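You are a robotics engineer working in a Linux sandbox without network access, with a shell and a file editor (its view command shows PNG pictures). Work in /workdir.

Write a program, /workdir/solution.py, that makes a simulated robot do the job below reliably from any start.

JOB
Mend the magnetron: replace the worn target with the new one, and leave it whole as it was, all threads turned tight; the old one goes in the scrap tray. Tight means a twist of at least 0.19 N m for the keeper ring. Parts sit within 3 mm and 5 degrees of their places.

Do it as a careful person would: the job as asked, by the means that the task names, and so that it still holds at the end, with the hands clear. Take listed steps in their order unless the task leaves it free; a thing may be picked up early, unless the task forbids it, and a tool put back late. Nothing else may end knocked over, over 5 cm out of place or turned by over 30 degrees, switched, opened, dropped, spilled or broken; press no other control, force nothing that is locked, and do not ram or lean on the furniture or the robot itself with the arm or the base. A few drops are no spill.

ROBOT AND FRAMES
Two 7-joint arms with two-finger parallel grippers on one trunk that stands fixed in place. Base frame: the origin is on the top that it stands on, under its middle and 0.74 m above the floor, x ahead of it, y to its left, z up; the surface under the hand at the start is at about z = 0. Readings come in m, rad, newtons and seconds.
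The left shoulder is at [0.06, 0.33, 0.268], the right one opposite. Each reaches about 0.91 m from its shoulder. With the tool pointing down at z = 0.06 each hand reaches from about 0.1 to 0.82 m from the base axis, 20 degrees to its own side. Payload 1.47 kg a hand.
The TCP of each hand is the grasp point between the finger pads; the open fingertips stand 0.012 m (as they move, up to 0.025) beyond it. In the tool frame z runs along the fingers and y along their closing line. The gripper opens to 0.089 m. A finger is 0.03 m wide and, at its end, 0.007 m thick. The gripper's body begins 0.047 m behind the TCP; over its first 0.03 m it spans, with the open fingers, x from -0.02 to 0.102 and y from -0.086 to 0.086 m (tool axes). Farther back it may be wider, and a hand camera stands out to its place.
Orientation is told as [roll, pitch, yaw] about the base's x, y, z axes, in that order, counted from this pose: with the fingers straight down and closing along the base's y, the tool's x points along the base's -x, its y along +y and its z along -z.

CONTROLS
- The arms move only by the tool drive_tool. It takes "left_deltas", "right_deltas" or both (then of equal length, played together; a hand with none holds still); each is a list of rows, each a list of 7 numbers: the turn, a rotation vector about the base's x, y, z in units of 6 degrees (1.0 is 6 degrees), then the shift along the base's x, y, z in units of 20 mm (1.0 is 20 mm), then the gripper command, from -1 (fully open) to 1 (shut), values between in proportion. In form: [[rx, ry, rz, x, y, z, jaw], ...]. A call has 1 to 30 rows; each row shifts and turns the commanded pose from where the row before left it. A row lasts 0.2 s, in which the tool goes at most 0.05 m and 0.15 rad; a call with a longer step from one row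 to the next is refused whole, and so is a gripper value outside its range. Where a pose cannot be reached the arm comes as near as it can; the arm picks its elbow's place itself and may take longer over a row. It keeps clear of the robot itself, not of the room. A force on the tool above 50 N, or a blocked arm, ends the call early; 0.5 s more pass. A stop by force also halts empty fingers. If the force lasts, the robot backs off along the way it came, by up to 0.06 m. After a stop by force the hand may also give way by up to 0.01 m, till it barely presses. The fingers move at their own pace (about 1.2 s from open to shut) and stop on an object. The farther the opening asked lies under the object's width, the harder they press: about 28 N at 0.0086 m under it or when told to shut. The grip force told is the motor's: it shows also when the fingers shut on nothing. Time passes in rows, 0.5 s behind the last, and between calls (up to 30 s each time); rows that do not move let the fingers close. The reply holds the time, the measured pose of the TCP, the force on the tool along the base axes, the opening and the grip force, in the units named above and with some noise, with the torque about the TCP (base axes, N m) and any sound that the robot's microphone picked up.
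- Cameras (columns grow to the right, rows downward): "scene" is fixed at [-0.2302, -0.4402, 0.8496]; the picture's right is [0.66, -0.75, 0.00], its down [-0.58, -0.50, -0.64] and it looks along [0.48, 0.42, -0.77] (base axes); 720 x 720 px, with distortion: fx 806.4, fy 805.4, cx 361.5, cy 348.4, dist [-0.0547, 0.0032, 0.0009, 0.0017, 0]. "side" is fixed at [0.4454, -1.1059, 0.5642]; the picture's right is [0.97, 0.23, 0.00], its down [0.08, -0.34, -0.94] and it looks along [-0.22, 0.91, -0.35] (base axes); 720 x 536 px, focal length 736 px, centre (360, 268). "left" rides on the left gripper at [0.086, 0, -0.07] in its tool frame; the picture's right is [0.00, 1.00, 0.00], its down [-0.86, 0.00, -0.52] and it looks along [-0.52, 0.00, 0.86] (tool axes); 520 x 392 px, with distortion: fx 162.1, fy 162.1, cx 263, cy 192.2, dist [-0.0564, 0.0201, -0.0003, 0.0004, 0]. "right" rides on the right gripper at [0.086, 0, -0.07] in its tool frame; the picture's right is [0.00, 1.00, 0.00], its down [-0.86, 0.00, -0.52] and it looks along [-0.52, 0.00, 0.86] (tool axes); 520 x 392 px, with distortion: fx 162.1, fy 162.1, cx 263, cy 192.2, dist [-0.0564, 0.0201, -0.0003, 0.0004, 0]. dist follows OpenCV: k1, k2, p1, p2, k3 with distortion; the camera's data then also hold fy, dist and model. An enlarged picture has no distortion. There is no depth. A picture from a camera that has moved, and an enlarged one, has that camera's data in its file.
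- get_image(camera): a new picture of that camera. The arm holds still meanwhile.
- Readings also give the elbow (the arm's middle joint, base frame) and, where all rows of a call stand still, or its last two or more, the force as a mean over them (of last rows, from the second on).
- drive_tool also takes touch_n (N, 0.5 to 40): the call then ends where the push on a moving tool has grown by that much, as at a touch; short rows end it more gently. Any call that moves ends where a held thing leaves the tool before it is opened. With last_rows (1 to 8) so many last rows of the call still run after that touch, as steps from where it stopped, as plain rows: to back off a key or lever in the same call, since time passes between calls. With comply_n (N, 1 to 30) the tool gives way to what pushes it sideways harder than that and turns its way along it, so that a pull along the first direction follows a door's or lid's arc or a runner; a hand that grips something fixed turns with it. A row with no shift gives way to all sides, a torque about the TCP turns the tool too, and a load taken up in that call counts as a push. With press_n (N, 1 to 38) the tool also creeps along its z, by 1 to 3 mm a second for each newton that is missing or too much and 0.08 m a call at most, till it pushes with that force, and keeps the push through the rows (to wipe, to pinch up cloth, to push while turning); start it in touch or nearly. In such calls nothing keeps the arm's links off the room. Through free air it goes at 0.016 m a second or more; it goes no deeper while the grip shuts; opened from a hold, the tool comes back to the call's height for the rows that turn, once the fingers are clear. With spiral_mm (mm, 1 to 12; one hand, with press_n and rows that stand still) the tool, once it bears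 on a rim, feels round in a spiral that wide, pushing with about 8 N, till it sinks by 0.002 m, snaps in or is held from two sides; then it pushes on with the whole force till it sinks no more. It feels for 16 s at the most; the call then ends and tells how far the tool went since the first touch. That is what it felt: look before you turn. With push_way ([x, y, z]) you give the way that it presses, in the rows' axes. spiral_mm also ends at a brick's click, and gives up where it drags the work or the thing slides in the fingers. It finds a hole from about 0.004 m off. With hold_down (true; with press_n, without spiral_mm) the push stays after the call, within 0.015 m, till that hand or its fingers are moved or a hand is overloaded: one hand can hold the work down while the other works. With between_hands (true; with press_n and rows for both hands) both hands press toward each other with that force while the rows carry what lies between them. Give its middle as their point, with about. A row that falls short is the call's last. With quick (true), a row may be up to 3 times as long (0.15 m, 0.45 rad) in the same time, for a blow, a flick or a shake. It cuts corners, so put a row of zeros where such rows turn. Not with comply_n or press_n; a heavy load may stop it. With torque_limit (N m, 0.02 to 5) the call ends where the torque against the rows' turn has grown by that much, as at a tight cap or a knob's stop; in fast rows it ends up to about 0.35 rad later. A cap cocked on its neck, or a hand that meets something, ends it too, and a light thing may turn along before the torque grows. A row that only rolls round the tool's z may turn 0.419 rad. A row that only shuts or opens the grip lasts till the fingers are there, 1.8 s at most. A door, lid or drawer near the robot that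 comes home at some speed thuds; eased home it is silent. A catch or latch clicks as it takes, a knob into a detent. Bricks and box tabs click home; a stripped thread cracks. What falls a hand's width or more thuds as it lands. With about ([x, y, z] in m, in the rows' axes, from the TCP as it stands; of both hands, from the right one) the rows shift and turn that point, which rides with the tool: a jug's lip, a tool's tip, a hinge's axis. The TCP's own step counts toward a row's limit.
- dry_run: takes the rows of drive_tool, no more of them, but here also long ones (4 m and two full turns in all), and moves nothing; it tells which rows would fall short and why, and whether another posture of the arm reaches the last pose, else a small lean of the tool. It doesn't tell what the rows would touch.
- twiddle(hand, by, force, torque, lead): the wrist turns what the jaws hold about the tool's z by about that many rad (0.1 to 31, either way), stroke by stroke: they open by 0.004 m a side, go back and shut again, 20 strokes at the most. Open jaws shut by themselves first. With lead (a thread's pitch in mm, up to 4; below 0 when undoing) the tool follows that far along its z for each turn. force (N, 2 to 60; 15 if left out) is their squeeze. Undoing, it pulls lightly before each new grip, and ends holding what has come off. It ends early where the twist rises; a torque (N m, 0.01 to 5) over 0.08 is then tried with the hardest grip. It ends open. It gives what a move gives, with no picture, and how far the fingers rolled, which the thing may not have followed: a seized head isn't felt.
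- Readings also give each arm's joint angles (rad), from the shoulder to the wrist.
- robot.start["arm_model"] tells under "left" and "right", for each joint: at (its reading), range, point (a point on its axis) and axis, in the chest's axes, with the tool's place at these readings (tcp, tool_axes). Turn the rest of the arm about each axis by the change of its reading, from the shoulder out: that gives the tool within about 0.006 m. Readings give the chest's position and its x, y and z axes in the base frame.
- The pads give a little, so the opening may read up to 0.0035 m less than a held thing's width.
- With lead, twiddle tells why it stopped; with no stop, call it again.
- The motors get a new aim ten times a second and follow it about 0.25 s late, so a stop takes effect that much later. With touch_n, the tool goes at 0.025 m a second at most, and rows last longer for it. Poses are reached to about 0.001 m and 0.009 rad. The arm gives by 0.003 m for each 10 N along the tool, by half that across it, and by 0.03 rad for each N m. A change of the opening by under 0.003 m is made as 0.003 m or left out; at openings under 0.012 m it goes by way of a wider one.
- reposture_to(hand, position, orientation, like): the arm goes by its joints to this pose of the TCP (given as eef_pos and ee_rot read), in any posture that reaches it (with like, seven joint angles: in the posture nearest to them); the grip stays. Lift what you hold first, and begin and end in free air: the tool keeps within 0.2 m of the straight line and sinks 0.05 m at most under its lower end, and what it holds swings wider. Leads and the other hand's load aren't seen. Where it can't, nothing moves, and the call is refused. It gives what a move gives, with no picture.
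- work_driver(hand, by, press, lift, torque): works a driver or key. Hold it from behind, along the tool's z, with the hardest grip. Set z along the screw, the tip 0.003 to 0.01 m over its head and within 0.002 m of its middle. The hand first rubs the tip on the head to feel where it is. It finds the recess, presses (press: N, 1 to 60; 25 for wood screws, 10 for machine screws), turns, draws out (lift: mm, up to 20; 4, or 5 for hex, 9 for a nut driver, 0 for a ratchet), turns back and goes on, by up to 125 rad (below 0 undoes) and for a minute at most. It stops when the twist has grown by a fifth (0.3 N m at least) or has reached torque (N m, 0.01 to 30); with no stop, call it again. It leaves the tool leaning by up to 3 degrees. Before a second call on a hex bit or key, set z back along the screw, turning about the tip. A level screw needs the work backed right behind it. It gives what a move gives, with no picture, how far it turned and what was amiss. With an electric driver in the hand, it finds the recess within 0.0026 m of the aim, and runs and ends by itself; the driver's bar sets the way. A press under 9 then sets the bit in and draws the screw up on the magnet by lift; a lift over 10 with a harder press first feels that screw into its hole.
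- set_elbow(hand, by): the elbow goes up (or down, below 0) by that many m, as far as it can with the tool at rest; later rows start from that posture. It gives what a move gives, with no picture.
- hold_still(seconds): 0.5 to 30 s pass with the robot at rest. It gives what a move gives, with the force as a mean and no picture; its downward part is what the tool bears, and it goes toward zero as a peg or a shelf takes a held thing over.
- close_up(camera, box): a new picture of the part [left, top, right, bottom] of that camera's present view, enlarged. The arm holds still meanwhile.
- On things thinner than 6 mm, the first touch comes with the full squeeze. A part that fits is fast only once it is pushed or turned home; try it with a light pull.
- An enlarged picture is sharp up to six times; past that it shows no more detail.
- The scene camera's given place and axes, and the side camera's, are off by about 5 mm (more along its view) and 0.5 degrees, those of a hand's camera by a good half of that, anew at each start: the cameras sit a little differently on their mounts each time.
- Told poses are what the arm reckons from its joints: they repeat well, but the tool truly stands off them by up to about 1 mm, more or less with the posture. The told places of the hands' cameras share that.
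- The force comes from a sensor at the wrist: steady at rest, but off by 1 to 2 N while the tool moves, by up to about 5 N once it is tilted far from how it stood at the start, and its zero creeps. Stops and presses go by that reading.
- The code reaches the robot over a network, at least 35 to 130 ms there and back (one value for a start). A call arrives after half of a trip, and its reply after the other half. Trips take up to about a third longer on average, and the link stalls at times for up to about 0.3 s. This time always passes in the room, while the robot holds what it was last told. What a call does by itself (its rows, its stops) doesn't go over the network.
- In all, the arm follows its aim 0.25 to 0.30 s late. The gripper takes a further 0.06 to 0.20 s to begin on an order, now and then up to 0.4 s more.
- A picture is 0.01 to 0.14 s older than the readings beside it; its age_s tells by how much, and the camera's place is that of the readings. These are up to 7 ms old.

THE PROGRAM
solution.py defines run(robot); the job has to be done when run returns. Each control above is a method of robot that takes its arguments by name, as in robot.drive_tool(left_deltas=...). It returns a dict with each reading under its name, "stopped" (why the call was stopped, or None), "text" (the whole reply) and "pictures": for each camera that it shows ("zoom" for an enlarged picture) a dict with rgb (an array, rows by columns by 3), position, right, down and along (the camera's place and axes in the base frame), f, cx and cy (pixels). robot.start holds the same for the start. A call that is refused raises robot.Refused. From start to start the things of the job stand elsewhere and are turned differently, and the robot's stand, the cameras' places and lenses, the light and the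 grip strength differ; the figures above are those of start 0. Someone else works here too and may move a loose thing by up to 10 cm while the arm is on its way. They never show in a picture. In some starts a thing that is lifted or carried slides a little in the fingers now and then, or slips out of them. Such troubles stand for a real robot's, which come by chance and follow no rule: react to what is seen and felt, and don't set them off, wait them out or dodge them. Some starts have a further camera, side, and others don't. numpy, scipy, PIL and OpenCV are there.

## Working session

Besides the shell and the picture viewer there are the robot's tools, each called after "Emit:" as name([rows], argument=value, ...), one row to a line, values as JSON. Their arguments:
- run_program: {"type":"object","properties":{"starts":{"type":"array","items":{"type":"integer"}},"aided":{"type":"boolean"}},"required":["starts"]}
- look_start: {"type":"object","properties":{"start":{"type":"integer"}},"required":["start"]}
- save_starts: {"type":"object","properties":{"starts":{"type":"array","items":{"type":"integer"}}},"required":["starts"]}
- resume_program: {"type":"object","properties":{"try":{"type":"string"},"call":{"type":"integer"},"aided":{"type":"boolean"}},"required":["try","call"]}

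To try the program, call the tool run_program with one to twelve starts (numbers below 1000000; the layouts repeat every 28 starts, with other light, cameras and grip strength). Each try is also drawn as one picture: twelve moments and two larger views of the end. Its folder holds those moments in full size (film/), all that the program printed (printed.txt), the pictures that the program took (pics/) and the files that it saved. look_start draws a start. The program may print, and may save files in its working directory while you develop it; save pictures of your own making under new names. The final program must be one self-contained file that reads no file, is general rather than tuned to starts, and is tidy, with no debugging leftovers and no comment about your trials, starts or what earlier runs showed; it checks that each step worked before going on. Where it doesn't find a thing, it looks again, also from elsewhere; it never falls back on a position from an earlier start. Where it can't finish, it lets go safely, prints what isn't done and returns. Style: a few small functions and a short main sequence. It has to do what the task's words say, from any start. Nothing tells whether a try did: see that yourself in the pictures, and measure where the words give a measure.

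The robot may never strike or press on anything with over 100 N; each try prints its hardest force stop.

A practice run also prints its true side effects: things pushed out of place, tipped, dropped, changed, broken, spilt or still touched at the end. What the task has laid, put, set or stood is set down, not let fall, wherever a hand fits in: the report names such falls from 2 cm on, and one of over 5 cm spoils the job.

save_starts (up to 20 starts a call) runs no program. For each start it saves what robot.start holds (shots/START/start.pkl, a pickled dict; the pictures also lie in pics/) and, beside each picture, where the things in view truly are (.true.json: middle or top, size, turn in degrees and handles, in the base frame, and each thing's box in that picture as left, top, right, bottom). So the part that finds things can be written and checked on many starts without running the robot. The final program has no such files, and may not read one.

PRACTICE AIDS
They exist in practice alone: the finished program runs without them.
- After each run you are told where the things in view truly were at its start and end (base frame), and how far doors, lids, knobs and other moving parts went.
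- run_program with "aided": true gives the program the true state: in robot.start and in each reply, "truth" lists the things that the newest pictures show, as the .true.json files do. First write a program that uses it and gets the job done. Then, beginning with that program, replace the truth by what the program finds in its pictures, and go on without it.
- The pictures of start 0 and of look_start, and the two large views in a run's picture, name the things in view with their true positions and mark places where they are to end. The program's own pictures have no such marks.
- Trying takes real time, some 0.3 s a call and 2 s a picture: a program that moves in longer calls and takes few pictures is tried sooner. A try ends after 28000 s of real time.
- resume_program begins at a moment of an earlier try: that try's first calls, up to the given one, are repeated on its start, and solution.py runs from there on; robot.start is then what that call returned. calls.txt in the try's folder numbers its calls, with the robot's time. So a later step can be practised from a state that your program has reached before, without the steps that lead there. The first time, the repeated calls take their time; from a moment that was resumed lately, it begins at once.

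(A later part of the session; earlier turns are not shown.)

View /workdir/runs/024_start66/film.png

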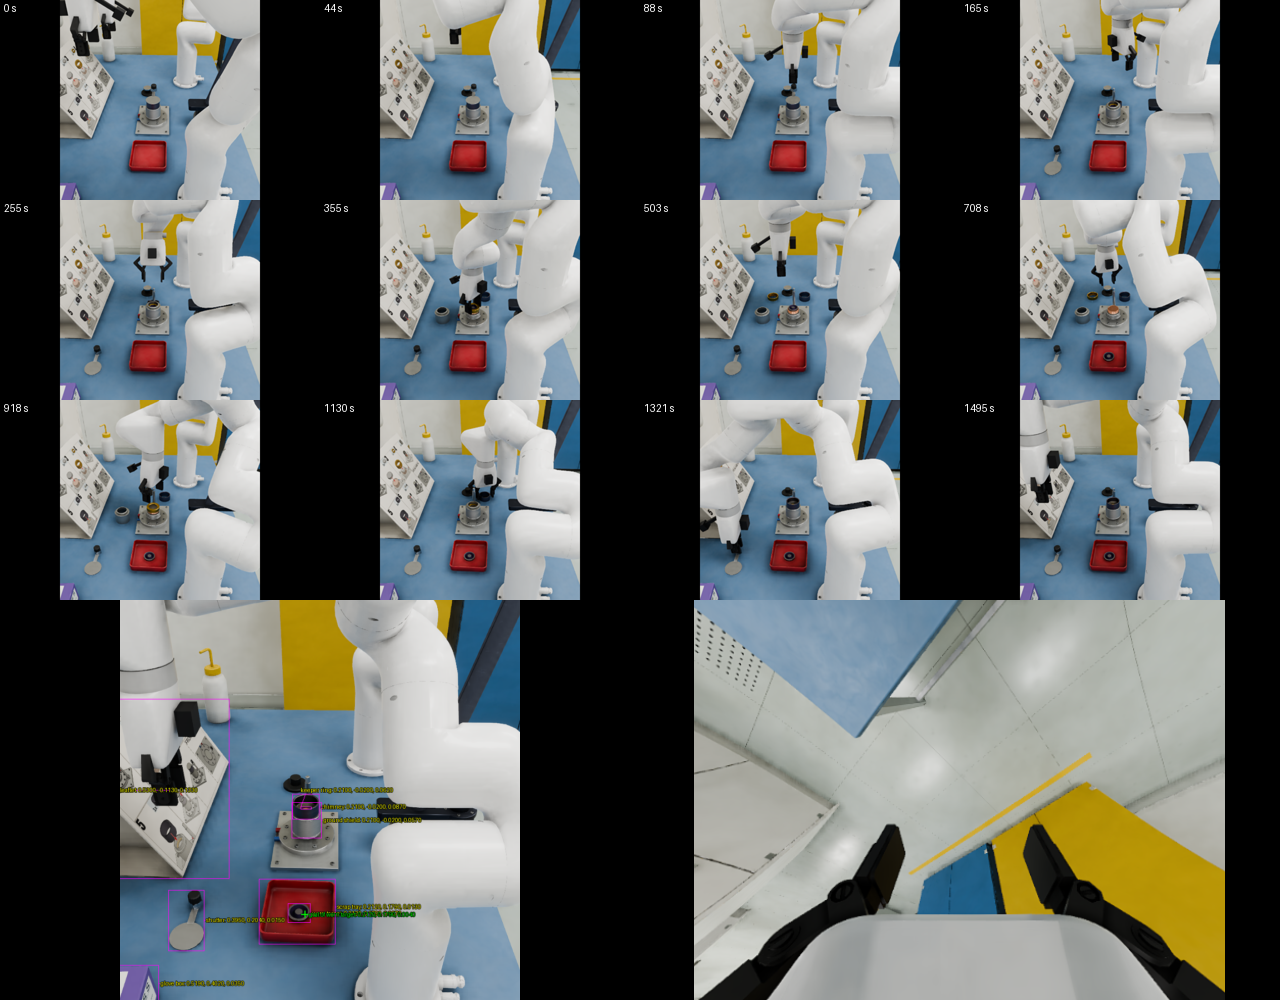

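```bash
cd /workdir && for s in 33 37 46 51 53 48; do echo $s $(grep -A14 "INJECT" runs/024_start$s/log.txt | grep -o "INJECT.*" | tr '\n' ';'); done; python v/cases.py | grep 024_; grep -n "chose\|touch_n\|^!!\|measure shutter.*s=0.[5-9]" runs/024_start48/log.txt | sed -n 14,60p | cut -c1-190
```

```text
33 INJECT chimney 1 10;
37 INJECT chimney 2 10;
46 INJECT shutter 4 10;
51 INJECT keeper ring 2 11;INJECT worn target 7 12;
53 INJECT chimney 7 16;INJECT new target 3 10;
48 INJECT shutter 6 13;INJECT ground shield 13 21;INJECT ground shield 2 7;
39 024_start28 shutter [14, 15, 16] [ 0.226 -0.189  0.21 ] [0.224, -0.186, 0.015] 0 [0.0, 0.03] dist 0.003
40 024_start28 shutter [21, 22, 23] [ 0.22 -0.23  0.21] [0.224, -0.189, 0.015] 0 [0.0, 0.03] dist 0.041
41 024_start28 shutter [26, 27, 28] [ 0.23  -0.208  0.21 ] [0.223, -0.278, 0.015] 0 [0.0, 0.03] dist 0.07
42 024_start28 worn target [53, 54, 55] [0.213 0.06  0.21 ] [0.206, 0.058, 0.011] 180 [0.008, 0.014] dist 0.007
43 024_start28 worn target [58, 59, 60] [0.26  0.072 0.21 ] [0.257, 0.077, 0.009] 162 [-0.001, 0.019] dist 0.006
44 024_start32 keeper ring [26, 27, 28] [ 0.246 -0.12   0.21 ] [0.21, -0.12, 0.065] 0 [0.058, 0.073] dist 0.036
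45 024_start32 worn target [41, 42, 43] [0.215 0.044 0.21 ] [0.212, 0.0, 0.003] 0 [0.0, 0.006] dist 0.044
46 024_start32 worn target [46, 47, 48] [ 0.155 -0.001  0.21 ] [0.156, 0.0, 0.003] 0 [0.0, 0.006] dist 0.001
47 024_start32 chimney [77, 78, 79] [ 0.235 -0.266  0.21 ] [0.143, -0.249, 0.012] 0 [0.0, 0.024] dist 0.093
48 024_start32 shutter [89, 90, 91] [ 0.288 -0.048  0.21 ] [0.318, -0.016, 0.015] 0 [0.0, 0.03] dist 0.045
49 024_start33 chimney [18, 19, 20] [0.254 0.176 0.21 ] [0.246, 0.178, 0.046] 90 [0.009, 0.082] dist 0.008
50 024_start37 chimney [18, 19, 20] [0.237 0.058 0.21 ] [0.246, 0.089, 0.046] 90 [0.016, 0.076] dist 0.033
51 024_start46 shutter [14, 15, 16] [ 0.325 -0.122  0.21 ] [0.316, -0.139, 0.005] 162 [-0.028, 0.037] dist 0.019
52 024_start48 shutter [14, 15, 16] [0.229 0.062 0.21 ] [0.259, 0.09, 0.021] 98 [-0.019, 0.061] dist 0.041
53 024_start48 shutter [21, 22, 23] [0.208 0.063 0.21 ] [0.244, 0.089, 0.022] 90 [-0.018, 0.062] dist 0.044
54 024_start48 shutter [29, 30, 31] [0.185 0.092 0.21 ] [0.205, 0.081, 0.015] 0 [0.0, 0.03] dist 0.023
55 024_start48 ground shield [44, 45, 46] [ 0.273 -0.056  0.21 ] [0.268, -0.02, 0.037] 32 [0.0, 0.074] dist 0.036
56 024_start48 ground shield [49, 50, 51] [ 0.324 -0.035  0.21 ] [0.302, -0.031, 0.025] 0 [0.0, 0.05] dist 0.022
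57 024_start48 ground shield [56, 57, 58] [ 0.279 -0.111  0.21 ] [0.283, -0.056, 0.025] 0 [0.0, 0.05] dist 0.055
58 024_start50 ground shield [22, 23, 24] [0.267 0.168 0.21 ] [2.666, 4.903, -0.71] 90 [-0.74, -0.681] dist 5.308
59 024_start51 keeper ring [26, 27, 28] [ 0.241 -0.093  0.21 ] [0.371, -0.124, 0.008] 0 [0.0, 0.015] dist 0.134
60 024_start51 worn target [41, 42, 43] [0.217 0.158 0.21 ] [0.211, 0.114, 0.018] 66 [-0.004, 0.041] dist 0.045
61 024_start53 chimney [18, 19, 20] [ 0.194 -0.038  0.21 ] [0.203, 0.001, 0.028] 52 [-0.002, 0.058] dist 0.04
62 024_start53 new target [45, 46, 47] [0.233 0.083 0.21 ] [0.221, 0.058, 0.011] 0 [0.008, 0.014] dist 0.028
63 024_start53 new target [50, 51, 52] [0.317 0.145 0.21 ] [0.221, 0.058, 0.011] 0 [0.008, 0.014] dist 0.129
64 024_start57 chimney [18, 19, 20] [ 0.212 -0.097  0.21 ] [0.397, -0.612, 0.026] 90 [0.0, 0.052] dist 0.547
65 024_start62 keeper ring [26, 27, 28] [0.262 0.19  0.21 ] [0.26, 0.23, 0.065] 0 [0.058, 0.073] dist 0.041
66 024_start62 keeper ring [49, 50, 51] [ 0.264 -0.121  0.21 ] [0.343, -0.146, 0.008] 0 [0.0, 0.015] dist 0.083
67 024_start62 ground shield [63, 64, 65] [0.236 0.159 0.21 ] [0.398, -0.141, 0.03] 90 [-0.008, 0.067] dist 0.341
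68 024_start62 ground shield [86, 87, 88] [ 0.414 -0.086  0.21 ] [0.414, -0.1, 0.029] 90 [-0.006, 0.064] dist 0.014
69 024_start66 chimney [18, 19, 20] [ 0.178 -0.131  0.21 ] [0.203, -0.097, 0.025] 18 [0.004, 0.047] dist 0.043
70 024_start66 chimney [25, 26, 27] [ 0.188 -0.124  0.21 ] [0.214, -0.098, 0.025] 19 [0.004, 0.045] dist 0.037
71 024_start66 keeper ring [40, 41, 42] [ 0.255 -0.085  0.21 ] [0.314, -0.175, 0.008] 180 [0.0, 0.015] dist 0.108
72 024_start66 keeper ring [45, 46, 47] [ 0.362 -0.204  0.21 ] [0.351, -0.196, 0.008] 180 [0.0, 0.015] dist 0.014
73 024_start66 keeper ring [54, 55, 56] [ 0.305 -0.156  0.21 ] [0.305, -0.155, 0.062] 91 [0.029, 0.096] dist 0.001
74 024_start66 keeper ring [81, 82, 83] [0.33 0.15 0.21] [0.327, 0.153, 0.008] 0 [0.0, 0.015] dist 0.005
90:   #55 108.0 drive 8 p=[0.2591, 0.1633, 0.1435] r=[-0.003, -0.002, -3.138] F=[-0.2, -0.3, 0.0] T=[0.04, -0.03, 0.01] w=0.0324 g=0.0 touch_n=4 
95:measure shutter: [260.0 163.5 124.6] tilt 0.2 turn 90.6 s=0.54 d=(0.4 0.2 0.1) | true [0.26, 0.204, 0.14] z[0.124, 0.155] yaw -90.0 tilt 1
98:!! INJECT shutter 6 13
100:!! put Mishap it slipped out of the fingers
101:!! park Mishap it slipped out of the fingers
102:!! take_off Mishap it slipped out of the fingers
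113:chose cost 0.00 strain 0.02 of 143 at [0.2288 0.0618 0.21  ] yaw 3.33 lean [ 0.  0. -0.]
116:chose cost 0.00 strain 0.00 of 143 at [0.2288 0.0618 0.21  ] yaw 2.13 lean [0. 0. 0.]
119:chose cost 0.00 strain 0.02 of 143 at [0.2288 0.0618 0.21  ] yaw 0.93 lean [0. 0. 0.]
126:chose cost 0.00 strain 0.02 of 143 at [0.2583 0.0908 0.1292] yaw 1.36 lean [0. 0. 0.]
129:chose cost 0.00 strain 0.02 of 143 at [0.2583 0.0908 0.1292] yaw 3.16 lean [0. 0. 0.]
131:measure shutter: [241.6 50.1 12.7] tilt 97.8 turn 101.1 s=0.80 d=(-0.5 -0.3 0.0) | true [0.259, 0.09, 0.021] z[-0.019, 0.061] yaw -92.0 tilt 98
132:measure shutter: [242.8 50.0 13.8] tilt 95.4 turn 102.0 s=0.68 d=(-1.2 -0.5 2.8) | true [0.259, 0.09, 0.021] z[-0.019, 0.061] yaw -92.0 tilt 98
142:chose cost 4.93 strain 0.02 of 11 at [0.2628 0.0444 0.034 ] yaw 3.07 lean [ 0.21  0.16 -0.  ] [3.142 0.16  0.011]
144:measure shutter: [240.8 51.4 11.5] tilt 97.8 turn 102.1 s=0.78 d=(-0.8 1.3 -1.2) | true [0.259, 0.09, 0.021] z[-0.019, 0.061] yaw -92.0 tilt 98
151:   #89 178.2 drive 15 p=[0.2624, 0.0451, 0.0333] r=[-0.23, 0.161, 3.045] F=[0.0, -0.4, 0.0] T=[0.05, 0.01, 0.0] w=0.0329 g=0.0 touch_n=4 
155:!! close_on Mishap the fingers did not get round it
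156:!! pick Mishap the fingers did not get round it
157:!! take_off Mishap the fingers did not get round it
163:chose cost 5.07 strain 0.02 of 6 at [0.262  0.0453 0.0327] yaw 3.07 lean [ 0.23  0.16 -0.  ] [3.142 0.16  0.011]
165:measure shutter: [240.5 51.0 11.7] tilt 97.8 turn 101.8 s=0.77 d=(-0.4 -0.4 0.2) | true [0.259, 0.09, 0.021] z[-0.019, 0.061] yaw -92.0 tilt 98
168:   #97 188.3 drive 13 p=[0.2621, 0.0451, 0.0335] r=[-0.222, 0.161, 3.047] F=[0.1, -0.2, 0.0] T=[0.03, 0.01, 0.0] w=0.0329 g=0.2 touch_n=4 
172:!! close_on Mishap the fingers did not get round it
173:!! pick Mishap the fingers did not get round it
174:!! take_off Mishap the fingers did not get round it
180:chose cost 0.95 strain 0.01 of 390 at [0.2974 0.1147 0.0253] yaw 2.09 lean [0. 0. 0.]
182:   #104 207.5 drive 25 p=[0.2976, 0.1155, 0.0259] r=[0.005, 0.003, 2.091] F=[0.3, -0.2, -0.1] T=[0.04, 0.05, -0.01] w=0.0 g=22.3 touch_n=4 
184:   #106 212.0 drive 15 p=[0.2456, 0.0852, 0.0269] r=[0.005, 0.005, 2.091] F=[0.4, -0.4, 0.1] T=[0.05, 0.04, 0.0] w=0.0 g=22.1 touch_n=8 
190:chose cost 0.00 strain 0.02 of 143 at [0.2078 0.0634 0.21  ] yaw 3.28 lean [ 0.  0. -0.]
193:chose cost 0.00 strain 0.00 of 143 at [0.2078 0.0634 0.21  ] yaw 2.08 lean [0. 0. 0.]
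196:chose cost 0.00 strain 0.02 of 143 at [0.2078 0.0634 0.21  ] yaw 0.88 lean [0. 0. 0.]
203:chose cost 0.00 strain 0.02 of 143 at [0.2431 0.0904 0.1308] yaw 1.32 lean [0. 0. 0.]
206:chose cost 0.00 strain 0.02 of 143 at [0.2431 0.0904 0.1308] yaw 3.12 lean [0. 0. 0.]
208:measure shutter: [235.8 47.4 12.0] tilt 90.7 turn 113.5 s=0.82 d=(-0.2 -0.5 0.9) | true [0.244, 0.089, 0.022] z[-0.018, 0.062] yaw -80.0 tilt 90
209:measure shutter: [235.7 47.4 11.5] tilt 90.0 turn 113.4 s=0.78 d=(-0.2 -0.9 0.6) | true [0.244, 0.089, 0.022] z[-0.018, 0.062] yaw -80.0 tilt 90
211:measure shutter: [235.6 47.5 11.6] tilt 90.6 turn 113.6 s=0.83 d=(1.9 2.4 0.7) | true [0.244, 0.089, 0.022] z[-0.018, 0.062] yaw -80.0 tilt 90
219:chose cost 4.50 strain 0.02 of 14 at [0.258  0.0459 0.0336] yaw 3.29 lean [ 0.24  0.16 -0.  ] [3.142 0.16  0.011]
221:measure shutter: [235.0 48.1 11.2] tilt 90.6 turn 113.9 s=0.71 d=(-0.6 0.6 -0.4) | true [0.244, 0.089, 0.022] z[-0.018, 0.062] yaw -80.0 tilt 90
228:   #133 274.2 drive 14 p=[0.257, 0.0467, 0.0338] r=[-0.246, 0.155, -3.012] F=[0.5, -0.5, -0.2] T=[0.08, 0.06, 0.02] w=0.0329 g=0.1 touch_n=4 
232:!! close_on Mishap the fingers did not get round it
233:!! pick Mishap the fingers did not get round it
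234:!! take_off Mishap the fingers did not get round it
240:chose cost 4.51 strain 0.02 of 13 at [0.2574 0.0464 0.0332] yaw 3.29 lean [ 0.25  0.16 -0.  ] [3.142 0.16  0.011]
242:measure shutter: [234.6 48.5 10.5] tilt 90.6 turn 113.8 s=0.67 d=(-0.4 0.4 -0.7) | true [0.244, 0.089, 0.022] z[-0.018, 0.062] yaw -80.0 tilt 90
247:   #143 286.1 drive 12 p=[0.2568, 0.0474, 0.033] r=[-0.246, 0.155, -3.012] F=[0.2, -0.5, -0.1] T=[0.07, 0.03, 0.01] w=0.0331 g=0.0 touch_n=4 
251:!! close_on Mishap the fingers did not get round it
252:!! pick Mishap the fingers did not get round it
```

```bash
cd /workdir && ls && wc -l s2/* && cat build2.sh && cat s2/a_head.py s2/b_shapes.py s2/c_sight.py
```

```text
__pycache__
build.sh
build2.sh
dv.py
ed.py
exp.py
exp_drop.py
ik.py
last.sh
lay.py
lib.py
mont.py
my
pics
rmap.py
runs
s2
shots
show.py
solution.py
src
start0
summ.py
t_mask.py
tile.py
v
  102 s2/a_head.py
  109 s2/b_shapes.py
  145 s2/c_sight.py
   73 s2/d_things.py
  159 s2/e_bench.py
  227 s2/f_hand.py
  170 s2/g_find.py
  210 s2/h_handle.py
  192 s2/i_steps.py
   77 s2/z_dev.py
 1464 total
# build2.sh [dev]
cd /workdir; cat s2/[a-i]_*.py > solution.py; [ "$1" = dev ] && cat s2/z_dev.py >> solution.py; [ -n "$2" ] && cat "$2" >> solution.py; python -m py_compile solution.py; wc -l solution.py
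"""Replace the worn target of a magnetron.

One arm does the work and its hand camera finds the things by their edges.
Every grasp and every fit begins with a close look and ends with a check.
Lengths are in m and angles in rad, except that shapes are drawn in mm.
"""
from contextlib import suppress
from dataclasses import dataclass, field
from functools import cache, cached_property
from itertools import product

import cv2
import numpy as np
from scipy import ndimage
from scipy.optimize import least_squares
from scipy.spatial.transform import Rotation

TAU = 2 * np.pi
UP = np.array([0.0, 0.0, 1.0])


class Failure(Exception):
    """The job cannot be finished."""


class Mishap(Exception):
    """A step went wrong in a way that a new attempt can mend."""


# --------------------------------------------------------------------- geometry

def unit(v):
    return v / np.maximum(np.linalg.norm(v, axis=-1, keepdims=True), 1e-12)


def wrap(angle):
    return (angle + np.pi) % TAU - np.pi


def heading(angle):
    return np.stack([np.cos(angle), np.sin(angle), np.zeros_like(angle)], axis=-1)


def bearing(v):
    return np.arctan2(v[..., 1], v[..., 0])


def rotation(vector):
    return Rotation.from_rotvec(vector).as_matrix()


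def at_height(point, z):
    return np.array([point[0], point[1], z])


def apart(a, b):
    """Horizontal distance."""
    return np.linalg.norm(np.asarray(a)[..., :2] - np.asarray(b)[..., :2], axis=-1)


def around(count):
    return np.arange(count) * TAU / count


def steps(half, step):
    return np.arange(-half, half + step / 2, step)


def lattice(xs, ys, zs=(0.0,)):
    return np.stack(np.meshgrid(xs, ys, zs, indexing="ij"), axis=-1).reshape(-1, 3)


@dataclass
class Frame:
    """Where a rigid thing is and how it is turned."""
    position: np.ndarray
    axes: np.ndarray = field(default_factory=lambda: np.eye(3))

    def __matmul__(self, inner):
        return Frame(self.place(inner.position), self.axes @ inner.axes)

    def place(self, points):
        return self.position + points @ self.axes.T

    def local(self, points):
        return (points - self.position) @ self.axes

    def seen_from(self, outer):
        return Frame(outer.local(self.position), outer.axes.T @ self.axes)

    def nudged(self, shift, turn=(0.0, 0.0, 0.0)):
        return Frame(self.position + shift, rotation(turn) @ self.axes)

    @property
    def tilt(self):
        return np.arccos(np.clip(self.axes[2, 2], -1, 1))

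    @property
    def turn(self):
        return np.arctan2(self.axes[1, 0] - self.axes[0, 1], self.axes[0, 0] + self.axes[1, 1])


# ----------------------------------------------------------------------- shapes

class Shape:
    """A rigid body: points on its edges, the edges' directions, and a test for its inside."""

    def __init__(self, points, tangents, contains, wall=np.zeros((0, 2))):
        self.points, self.tangents, self.contains = points, tangents, contains
        self.wall = wall        # (radius, z) along a round wall whose outline shows

    def __add__(self, other):
        return Shape(np.vstack([self.points, other.points]), np.vstack([self.tangents, other.tangents]),
                     lambda p: self.contains(p) | other.contains(p))

    def moved(self, x=0.0, y=0.0, z=0.0):
        shift = np.array([x, y, z]) / 1000
        return Shape(self.points + shift, self.tangents, lambda p: self.contains(p - shift))

    def plain(self):
        """The same body as a thing that only hides others."""
        return Shape(self.points[:0], self.tangents[:0], self.contains)

    @cached_property
    def skin(self):
        """Points all over the surface, a millimetre apart."""
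        spans = [np.arange(low + 0.0005, high, 0.001) for low, high in zip(self.points.min(0), self.points.max(0))]
        points = lattice(*spans)
        solid = self.contains(points).reshape([len(span) for span in spans])
        return points[(solid & ~ndimage.binary_erosion(solid)).ravel()]

    def edges(self, frame, eye):
        """The edges that can be seen from the eye, in the body's own axes."""
        eye, (radii, heights) = frame.local(eye), self.wall.T[..., None]
        spread = np.arccos(np.minimum(radii[:, 0] / np.hypot(*eye[:2]), 1))
        sides = np.vstack([radii * heading(bearing(eye) + way * spread) + heights * UP for way in (-1, 1)])
        points, tangents = np.vstack([self.points, sides]), np.vstack([self.tangents, 0 * sides + UP])
        depths = np.cumsum(np.geomspace(0.0006, 0.004, 60))[:, None, None]
        seen = ~self.contains(points + depths * unit(eye - points)).any(axis=0)
        return points[seen], tangents[seen]


def turned(*profile, count=48):
    """A body turned about z from a closed profile of (radius, z) corners."""
    profile = np.array(profile, dtype=float)
    low = profile[:, 1].min() - 1
    section = np.zeros((int(10 * np.ptp(profile[:, 1])) + 20, int(10 * profile[:, 0].max()) + 10), np.uint8)
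    cv2.fillPoly(section, [np.int32(np.round(10 * (profile - (0, low))))], 1)
    section = cv2.erode(section, np.ones((3, 3), np.uint8)).astype(bool)

    def contains(p):
        row = np.clip(1e4 * p[..., 2] - 10 * low, 0, section.shape[0] - 1)
        column = np.minimum(1e4 * np.hypot(p[..., 0], p[..., 1]), section.shape[1] - 1)
        return section[row.astype(int), column.astype(int)]

    circles = [(r * heading(around(count)) + z * UP) / 1000 for r, z in profile if r > 0]
    wall = profile[profile[:, 0] > profile[:, 0].max() - 0.2]
    wall = np.linspace(wall[0], wall[-1], int(np.ptp(wall[:, 1]) / 1.5) + 2)[1:-1] / 1000
    return Shape(np.vstack(circles), np.tile(heading(around(count) + TAU / 4), (len(circles), 1)), contains, wall)


def disc(radius, bottom, top, count=48):
    return turned((0, bottom), (radius, bottom), (radius, top), (0, top), count=count)


def block(xs, ys, zs, spacing=5, ends=True):
    """A box with its level edges; without ends, only with those along x."""
    low, high = np.array([xs, ys, zs], dtype=float).T
    along_x = lattice(np.arange(low[0] + spacing / 2, high[0], spacing), ys, zs)
    along_y = lattice(xs if ends else [], np.arange(low[1] + spacing / 2, high[1], spacing), zs)
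    tangents = np.repeat(np.eye(3)[:2], [len(along_x), len(along_y)], axis=0)
    return Shape(np.vstack([along_x, along_y]) / 1000, tangents,
                 lambda p: np.all((1000 * p > low + 0.1) & (1000 * p < high - 0.1), axis=-1))


def tray_shape():
    """A square tray with a thin wall."""
    side = np.vstack([lattice([x], steps(42, 6), [z]) for x, z in ((59.6, 24), (58.1, 25.5), (53.5, 4), (56, 0))])
    turns = [rotation(UP * angle) for angle in around(4)]
    return Shape(np.vstack([side @ turn.T for turn in turns]) / 1000,
                 np.repeat([turn[:, 1] for turn in turns], len(side), axis=0),
                 lambda p: (np.max(abs(p[..., :2]), axis=-1) < 0.0595) & (p[..., 2] < 0.025)
                 & ((np.max(abs(p[..., :2]), axis=-1) > 0.0565) | (p[..., 2] < 0.0038)))


BASE = block((-65.25, 65.25), (-90.5, 90.5), (0, 5.6)) + turned((0, 5), (56.4, 5), (56.5, 17), (0, 17))
BOLTS = [disc(4, 17, 22).moved(*46 * heading(angle)[:2]) for angle in around(8) + TAU / 16]
FITTINGS = sum(BOLTS, block((50, 65), (-19, 19), (5, 17)) + block((-10, 10), (-76, -56), (5, 16)))
CATHODE = turned((0, 17), (29.5, 17), (29.5, 32), (26.4, 32), (26.4, 46), (22.2, 46), (22.2, 61.6),
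                 (20.2, 61.6), (20.2, 60), (0, 60))
BARE_MAGNETRON = (block((-65, 65), (-90, 90), (0, 8)) + disc(57.5, 5, 17) + FITTINGS + CATHODE
                  + disc(6.5, 5, 112).moved(y=-66))
WHOLE_MAGNETRON = (BASE + disc(28, 101.7, 103.2) + turned((0, 125), (10.45, 130.1), (0, 130.1)).moved(y=-66)
                   + (disc(29.5, 15, 75) + disc(26, 75, 99) + block((-6, 6), (-55, -28), (101, 104))
                      + (disc(11, 101, 130) + disc(6, 5, 101)).moved(y=-66)).plain())
SHUTTER = ((turned((0, 0.5), (28, 2.15), (0, 2.15)) + disc(28, 0.5, 2.15).plain()).moved(x=66.3)
           + block((12, 39), (-6, 6), (0, 2.4), spacing=2, ends=False)
           + turned((0, 20), (10.9, 28.6), (0, 30), count=32) + disc(11, 0, 29).plain())
CHIMNEY = turned((23.05, 1.1), (24, 0), (26, 0.5), (26, 23.4), (25.6, 24.2), (24, 24.2), (23.05, 23.1))
SHIELD = turned((26.8, 1), (27.8, 0), (29.6, 0.3), (29.6, 42.4), (28.7, 43.5), (22.75, 43.5), (22.75, 49.1),
                (21.4, 50.5), (19.6, 50.3), (19.6, 40), (26.8, 40))
RING = turned((22.25, 1), (23.2, 0), (25.5, 0.3), (25.6, 13.9), (24.7, 15.15), (17.95, 15.15), (16.55, 13.5),
              (16.6, 12), (22.25, 12))
WORN_TARGET = turned((0, 0), (19.06, 0.5), (19.1, 5.95), (15.4, 6.5), (11, 2.7), (6.65, 6.5), (0, 6.5))
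NEW_TARGET = turned((0, 0), (19.13, 0.35), (19.13, 5.7), (18.6, 6.35), (0, 6.35))
STAND = turned((0, 0), (30.07, 0), (30.07, 5.7), (28.1, 7.85), (12.1, 7.85), (12.1, 26), (0, 26))
STAND_HEIGHT = 0.026
TRAY = tray_shape()
TRAY_FLOOR = 0.004


# --------------------------------------------------------------------- pictures

def sample(image, pixels):
    """The image's values at pixels (..., 2), interpolated."""
    flat = np.clip(pixels, -9, 9999).astype(np.float32).reshape(-1, 2)
    padded = np.resize(flat, (len(flat) // 1024 + 1, 1024, 2))
    values = cv2.remap(image, padded, None, cv2.INTER_LINEAR, borderMode=cv2.BORDER_REPLICATE)
    return values.reshape((-1,) + image.shape[2:])[:len(flat)].reshape(pixels.shape[:-1] + image.shape[2:])


class View:
    """A picture and the camera that took it; the mount error corrects the camera's told place."""

    def __init__(self, picture, mount_error=np.zeros(6)):
        self.rgb = np.asarray(picture["rgb"], dtype=np.float32)
        self.told = Frame(np.array(picture["position"], dtype=float),
                          np.array([picture["right"], picture["down"], picture["along"]], dtype=float).T)
        self.focal = np.array([picture["f"], picture.get("fy", picture["f"])])
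        self.centre = np.array([picture["cx"], picture["cy"]])
        self.dist = picture.get("dist")
        self.gradients = {}
        self.correct(mount_error)

    def correct(self, mount_error):
        self.camera = self.told @ Frame(mount_error[:3], rotation(mount_error[3:]))

    def project(self, points):
        local = self.camera.local(points)
        xy = local[..., :2] / np.maximum(local[..., 2:], 1e-3)
        if self.dist is not None:
            r2 = np.minimum(np.sum(xy ** 2, axis=-1, keepdims=True), 9.0)
            xy = xy * (1 + self.dist[0] * r2 + self.dist[1] * r2 ** 2)
        return xy * self.focal + self.centre

    def inside(self, pixels):
        height, width = self.rgb.shape[:2]
        return (abs(pixels[..., 0] - width / 2) < width / 2 - 4) & (abs(pixels[..., 1] - height / 2) < height / 2 - 4)

    def outline(self, points, tangents):
        """Pixels of edge points, and the edges' normals in the picture."""
        pixels = self.project(points)
        return pixels, unit(self.project(points + 1e-4 * tangents) - pixels)[..., ::-1] * (1, -1)

    def contrast(self, pixels, normals, blur):
        """How clearly the picture shows an edge with this normal at these pixels, from 0 to 1."""
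        if blur not in self.gradients:
            logs = cv2.GaussianBlur(np.log(self.rgb + 20), (0, 0), blur)
            gx, gy = (cv2.Sobel(logs, -1, *order, scale=blur / 8) for order in ((1, 0), (0, 1)))
            self.gradients[blur] = np.stack([np.sum(g, axis=-1) for g in (gx * gx, gx * gy, gy * gy)], axis=-1)
        xx, xy, yy = np.moveaxis(sample(self.gradients[blur], pixels), -1, 0)
        nx, ny = np.moveaxis(normals.astype(np.float32), -1, 0)
        across = np.maximum(nx * nx * xx + 2 * nx * ny * xy + ny * ny * yy, 0)
        strength = np.maximum(np.sqrt(across) - 2 * np.sqrt(np.maximum(xx + yy - across, 0)), 0)
        return self.inside(pixels) * strength / (strength + 0.025)

    def nearest_edges(self, pixels, normals, reach):
        """The best edge within reach along each normal: how far off it is, and its contrast."""
        offsets = steps(reach + 0.5, 0.5)
        line = self.contrast(pixels[:, None] + offsets[:, None] * normals[:, None], normals[:, None], 1.0)
        before, here, after = line[:, :-2], line[:, 1:-1], line[:, 2:]
        peaks = here * ((here > before) & (here >= after) & (here > 0.2))
        exact = offsets[1:-1] + 0.25 * (before - after) / np.minimum(before - 2 * here + after, -1e-6)
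        best = np.arange(len(line)), np.argmax(peaks * np.exp(-(offsets[1:-1] / (0.6 * reach)) ** 2), axis=1)
        return np.where(peaks[best] > 0, exact[best], 0), peaks[best]


def match_edges(layout, spread, reaches):
    """Adjust parameters, each free by about its spread, until the model's edges lie on the pictures'.

    layout(parameters) gives (view, points, tangents) for each picture.
    Returns the parameters and the share of the edges that were found.
    """
    def gaps(x):
        return np.concatenate([np.sum((view.project(points) - pixels) * normals, axis=-1)
                               for (view, points, _), (pixels, normals, _) in zip(layout(x * spread), targets)])

    def misses(x):
        scaled = weights * gaps(x) / (reach / 6)
        return np.append(reach / 6 * np.sign(scaled) * np.sqrt(np.log1p(scaled ** 2)), 0.3 * x)

    x = np.zeros(len(spread))
    for reach in reaches:
        targets = []
        for view, points, tangents in layout(x * spread):
            pixels, normals = view.outline(points, tangents)
            offsets, weights = view.nearest_edges(pixels, normals, reach)
            targets.append((pixels + offsets[:, None] * normals, normals, weights))
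        weights = np.concatenate([target[2] for target in targets])
        x = least_squares(misses, x, max_nfev=6).x
    return x * spread, np.mean((abs(gaps(x)) < 1) & (weights > 0))


def scan(shape, frame, shifts, views, step):
    """How well the two best pictures show the shape at each of the shifts, which lie a step apart."""
    middle = frame.nudged(shifts.mean(axis=0))
    scores = []
    for view in views:
        points, tangents = (a[::len(a) // 100 + 1] for a in shape.edges(middle, view.camera.position))
        pixels, normals = view.outline(frame.place(points) + shifts[:, None], tangents @ frame.axes.T)
        blur = 0.5 * step * view.focal[0] / np.linalg.norm(middle.position - view.camera.position)
        scores.append(view.contrast(pixels, normals, max(1.0, round(2 * blur) / 2)).mean(axis=1))
    return np.sort(scores, axis=0)[-2:].mean(axis=0)


def refine(shape, frame, views, spread, reaches=(6, 4, 3, 2.5)):
    """The shape's exact frame, given a near one, and the share of its edges that were found.

    The arm's place is not quite as told, so the sight lines of the views may pass each other by a little.
    """
    seen = [(view, *shape.edges(frame, view.camera.position)) for view in views]
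    across = unit(np.cross(*(views[k].camera.position - frame.position for k in (0, -1))))

    def layout(step):
        moved = frame.nudged(step[:3], frame.axes @ step[3:6])
        return [(view, moved.place(points) + way * step[6] * across, tangents @ moved.axes.T)
                for way, (view, points, tangents) in zip(np.linspace(-1, 1, len(seen)), seen)]

    step, support = match_edges(layout, np.array([*spread, 0.0003]), reaches)
    return frame.nudged(step[:3], frame.axes @ step[3:6]), support


def best_few(points, scores, count, distance):
    """Indices of the highest scores whose points lie at least the distance apart."""
    chosen, scores = [], np.array(scores, dtype=float)
    while len(chosen) < count and np.isfinite(scores).any():
        chosen.append(np.argmax(scores))
        scores[np.linalg.norm(points - points[chosen[-1]], axis=1) < distance] = -np.inf
    return chosen


def measure(thing, guess, views):
    """The thing's frame near the guess, and the share of its edges that were found.

    A tilt away from the guess is only believed if it is distinct.
    """
    shifts = lattice(steps(0.005, 0.001), steps(0.005, 0.001), steps(0.006, 0.001) - 0.003)
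    shape, turn = thing.shape, 0.0 if thing.round else 0.03
    scores = scan(shape, guess, shifts, views, 0.001) - 4 * np.linalg.norm(shifts, axis=1)
    frame, support = max((refine(shape, guess.nudged(shifts[k]), views, [0.002] * 3 + [0, 0, turn], (4, 3, 2.5))
                          for k in best_few(shifts, scores, 3, 0.0018)), key=lambda fit: fit[1])
    tilted, more = refine(shape, frame, views, [0.002] * 3 + [0.06, 0.06, turn], (10, 8, 6, 4, 3, 2.5))
    distinct = (more - support - 0.02) * tilted.seen_from(frame).tilt > 0.001
    return (tilted, more) if distinct else (frame, support)
```

```bash
cd /workdir && cat s2/d_things.py s2/e_bench.py
```

```text
# ----------------------------------------------------------------------- things

def spun(count, tilt=np.eye(3)):
    """An attitude at so many turns about the vertical."""
    return [rotation(UP * turn) @ tilt for turn in around(count)]


def tilted(*angles):
    """The attitudes of a round thing at these angles from upright."""
    return [axes for angle in angles for axes in spun(max(int(24 * np.sin(angle)), 1), rotation([angle, 0, 0]))]


@dataclass(eq=False)
class Thing:
    name: str
    shape: Shape
    attitudes: list             # ways in which it may lie
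    round: bool = True
    floors: tuple = (0.0,)      # heights on which it may stand
    seat: Frame = None          # its place on the magnetron
    frame: Frame = None         # where it was last seen
    lost: bool = True

    def put_at(self, frame):
        self.frame, self.lost = frame, False

    def is_seat(self, frame):
        return self.seat is not None and np.linalg.norm(self.seat.local(frame.position) - 0.005 * UP) < 0.007

    @cached_property
    def middle(self):
        return (self.shape.points.min(axis=0) + self.shape.points.max(axis=0)) / 2

    @cached_property
    def radius(self):
        return np.linalg.norm(self.shape.points - self.middle, axis=1).max()

    @property
    def centre(self):
        return self.frame.place(self.middle)


HOME = (0.002, 0.0013, 0.03)    # how far aside, how high and how tilted a part may sit in its seat


@dataclass(eq=False)
class Part(Thing):
    width: float = 0.0          # between the fingers
    reach: float = 0.006        # how far the fingertips go past half its height
    push_opening: float = 0.0   # of the fingers, when their tips press it home
    leeway: tuple = (0.002, 0.005, 0.09)    # like HOME, before it is made fast
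    either_way_up: bool = False
    screwed: bool = False
    grip_side: float = None     # the direction in which it was last gripped, in its own axes
    misses: int = 0             # attempts to take it since it was last held


def make_parts():
    """Shutter, chimney, ground shield, keeper ring, worn and new target, with seats in the magnetron's axes."""
    two_sided = tilted(0, 0.4, 0.8, np.pi / 2)
    one_sided = two_sided + tilted(np.pi - 0.8, np.pi - 0.4, np.pi)
    left, right = (spun(36, rotation([0, -0.26, 0]) @ rotation([way * np.pi / 2, 0, 0])) for way in (1, -1))
    return [Part("shutter", SHUTTER, spun(36) + left + right, round=False, width=0.022, reach=-0.003,
                 seat=Frame(np.array([0, -0.0654, 0.101]), rotation(UP * np.pi / 2))),
            Part("chimney", CHIMNEY, two_sided, seat=Frame(0.075 * UP), width=0.052, either_way_up=True, leeway=HOME),
            Part("ground shield", SHIELD, one_sided, seat=Frame(0.032 * UP), width=0.059, reach=0.002,
                 push_opening=0.034),
            Part("keeper ring", RING, one_sided, seat=Frame(0.0547 * UP), width=0.051, screwed=True),
            Part("worn target", WORN_TARGET, one_sided, seat=Frame(0.06 * UP), width=0.038, either_way_up=True),
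            Part("new target", NEW_TARGET, two_sided, seat=Frame(0.06 * UP), width=0.038, either_way_up=True,
                 floors=(0.0, STAND_HEIGHT), leeway=(0.0013, 0.003, 0.06))]


# -------------------------------------------------------------------- the bench

CELL = 0.005
CORNER = np.array([-0.05, -0.80])
GRID = lattice(CORNER[0] + CELL * np.arange(150), CORNER[1] + CELL * np.arange(320)).reshape(150, 320, 3)


def signed_distance(blocked):
    return CELL * (ndimage.distance_transform_edt(~blocked) - ndimage.distance_transform_edt(blocked))


def bare_top(view):
    """Where a whole picture shows the blue top; the white gripper body tells the colour cast."""
    logs = np.log(cv2.GaussianBlur(view.rgb, (0, 0), 0.8) + 8)
    tints = logs[..., ::2] - logs[..., 1:2]
    red, blue = np.moveaxis(tints - np.median(tints[-40:, 180:340], axis=(0, 1)), -1, 0)
    bluish = blue - red > 0.2
    if not bluish.any():
        return bluish
    depth, hue, light = (a - np.median(a[bluish]) for a in (np.log(np.maximum(blue - red, 1e-3)),
                                                           np.arctan2(blue, -red), logs[..., 1]))
    patches, _ = ndimage.label(ndimage.binary_opening((depth > -1.2) & (abs(hue) < 0.4) & (light > -0.7), iterations=2))
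    return (patches > 0) & (np.bincount(patches.ravel())[patches] > 2000)


def free_cells(views):
    """The cells of the grid that some picture shows bare."""
    free = np.zeros(GRID.shape[:2], bool)
    for view in views:
        pixels, eye = view.project(GRID), view.camera.position
        free |= ((apart(GRID, eye) < 1.6 * eye[2]) & view.inside(pixels)
                 & (sample(bare_top(view).astype(np.float32), pixels) > 0.9))
    return ndimage.binary_closing(ndimage.binary_opening(free))


class Relief:
    """How high things stand over each millimetre of the bench, with a tight and with a roomy margin."""

    def __init__(self, things, clutter):
        heights = cv2.resize(clutter.astype(np.float32), None, fx=5, fy=5)
        for thing in things:
            points = thing.frame.place(thing.shape.skin)
            np.maximum.at(heights, self.cells(points), points[:, 2] + 0.0005)
        self.tight, self.roomy = (cv2.dilate(heights, cv2.getStructuringElement(cv2.MORPH_ELLIPSE, (size, size)))
                                  for size in (3, 19))
        self.covered = self.tight[self.cells(GRID)] > 0

    def cells(self, points):
        index = np.clip(np.round(1000 * (points[..., :2] - CORNER)) + 2, 0, 5 * np.array(GRID.shape[:2]) - 1)
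        return index[..., 0].astype(int), index[..., 1].astype(int)

    def gap(self, points, roomy=False):
        """How far a body of points (..., n, 3) can sink before it touches."""
        return np.min(points[..., 2] - (self.roomy if roomy else self.tight)[self.cells(points)], axis=-1)

    def overlap(self, points):
        """The share of a body of points (..., n, 3) that lies within things."""
        return np.mean(points[..., 2] < self.tight[self.cells(points)] - 0.0025, axis=-1)


def lack(need, have):
    return np.maximum(need - have, 0)


class Bench:
    """What is known of the top and of the things on it."""

    def __init__(self):
        self.parts = make_parts()
        self.magnetron = Thing("magnetron", WHOLE_MAGNETRON, spun(36), round=False)
        self.tray = Thing("scrap tray", TRAY, spun(36)[:9], round=False)
        self.stand = Thing("new target on its stand", STAND + NEW_TARGET.moved(z=1000 * STAND_HEIGHT), spun(1))
        self.free = np.zeros(GRID.shape[:2], bool)
        self.clutter = np.zeros(GRID.shape[:2])

    def others(self, without):
        return [thing for thing in (self.magnetron, self.tray, self.stand, *self.parts)
                if thing is not without and not thing.lost]

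    def rivals(self, thing):
        """The known things that a search might take for this one."""
        others = self.others(thing)
        if isinstance(thing, Part):
            return [part for part in others if part in self.parts and part.round and not part.is_seat(part.frame)]
        return [other for other in others if other not in self.parts]

    def relief(self, without=None, clutter=True):
        return Relief(self.others(without), clutter * self.clutter)

    def map_clutter(self):
        """What is neither bare nor known counts as an obstacle that rises steeply from its front.

        Off the top may be a wall, whose upstand looks like more of the top.
        """
        known = signed_distance(self.relief(clutter=False).covered) < 0.012
        unknown = ndimage.binary_opening(~self.free & ~known, iterations=3)
        hull = cv2.convexHull(np.int32(np.argwhere(self.free)[:, ::-1]))
        top = cv2.fillConvexPoly(np.zeros(self.free.shape, np.uint8), hull, 1)
        top = ndimage.binary_erosion(top, np.ones((2 * round(0.11 / CELL) + 1, 3)))
        x = GRID[..., 0]
        behind_front = x - np.maximum.accumulate(np.where(unknown & (x > 0.15), CORNER[0], x), axis=0)
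        depth = np.maximum(ndimage.maximum_filter1d(behind_front, 21, axis=1), -signed_distance(~self.free))
        self.clutter = np.where(top | (x < 0.1), unknown * np.minimum(0.05 + 2.5 * depth, 0.27), 0.6)

    def in_tray(self, part):
        inside = self.tray.frame.local(part.centre)
        return not part.lost and np.max(abs(inside[:2])) < 0.045 and inside[2] < 0.025

    def parking(self, part, shoulder):
        """Bare places near the magnetron with room for the hand, there and on the way; the best first."""
        room = signed_distance(~self.free | self.relief(part).covered)
        span, way = apart(GRID, shoulder), self.magnetron.frame.position - GRID
        tightness = lack(0.13, signed_distance(self.clutter > 0)).astype(np.float32)
        costs = (np.linalg.norm(way, axis=-1) + 10 * (lack(0.29, span) + lack(span, 0.62) + lack(0.13, GRID[..., 0]))
                 + 20 * lack(part.radius + 0.02, room) + 3 * lack(part.radius + 0.065, room) + 3 * tightness
                 + sum(sample(tightness, ((GRID + share * way)[..., :2] - CORNER)[..., ::-1] / CELL)
                       for share in (0.25, 0.5, 0.75)))
        spots = GRID.reshape(-1, 3)
        level = rotation(UP * part.frame.turn)
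        return [Frame(spots[k] - at_height(level @ part.middle, 0), level)
                for k in best_few(spots, -costs.ravel(), 3, 0.04)]


def likelihood(frame):
    """Things seldom stay on edge, and are easily imagined so."""
    return 1 - 0.1 * np.sin(frame.tilt)


def may_rest(thing, frame, relief):
    """Whether the thing could lie like this: in its seat, on a floor, or on other things but not in them."""
    body = frame.place(thing.shape.skin)
    foot = body[:, 2].min()
    borne = relief.gap(body) < 0.004 or any(abs(foot - floor) < 0.004 for floor in thing.floors)
    perched = abs(frame.axes[2, 2]) < 0.3 and foot > 0.012
    return thing.is_seat(frame) or borne and relief.overlap(body) < 0.1 and not perched


def plausible(thing, fits, relief):
    """Those of the fits, each a frame and its support, in which the thing may rest; the best first."""
    return sorted((fit for fit in fits if may_rest(thing, fit[0], relief)), key=lambda fit: -fit[1] * likelihood(fit[0]))


def resting_frames(thing, views, spots, step, relief):
    """Frames in which the thing might rest with its middle over one of the spots; the best seen first."""
    frames, scores = [], []
    for axes in thing.attitudes:
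        frame = Frame(-axes @ thing.middle, axes)
        body = frame.place(thing.shape.points[::len(thing.shape.points) // 100 + 1])
        level = spots - UP * body[:, 2].min()
        rise = -relief.gap(body + level[:, None])
        shifts = np.vstack([level + UP * floor for floor in thing.floors] + [(level + UP * rise[:, None])[rise > 0.002]])
        shifts = shifts[relief.overlap(body + shifts[:, None]) < 0.1]
        score = scan(thing.shape, frame, shifts, views, step) * likelihood(frame)
        for k in best_few(shifts, score, 10 if np.sin(frame.tilt) < 0.1 and thing.round else 3, 0.02):
            frames.append(frame.nudged(shifts[k]))
            scores.append(score[k])
    return [frames[k] for k in np.argsort(scores)[::-1]]
```

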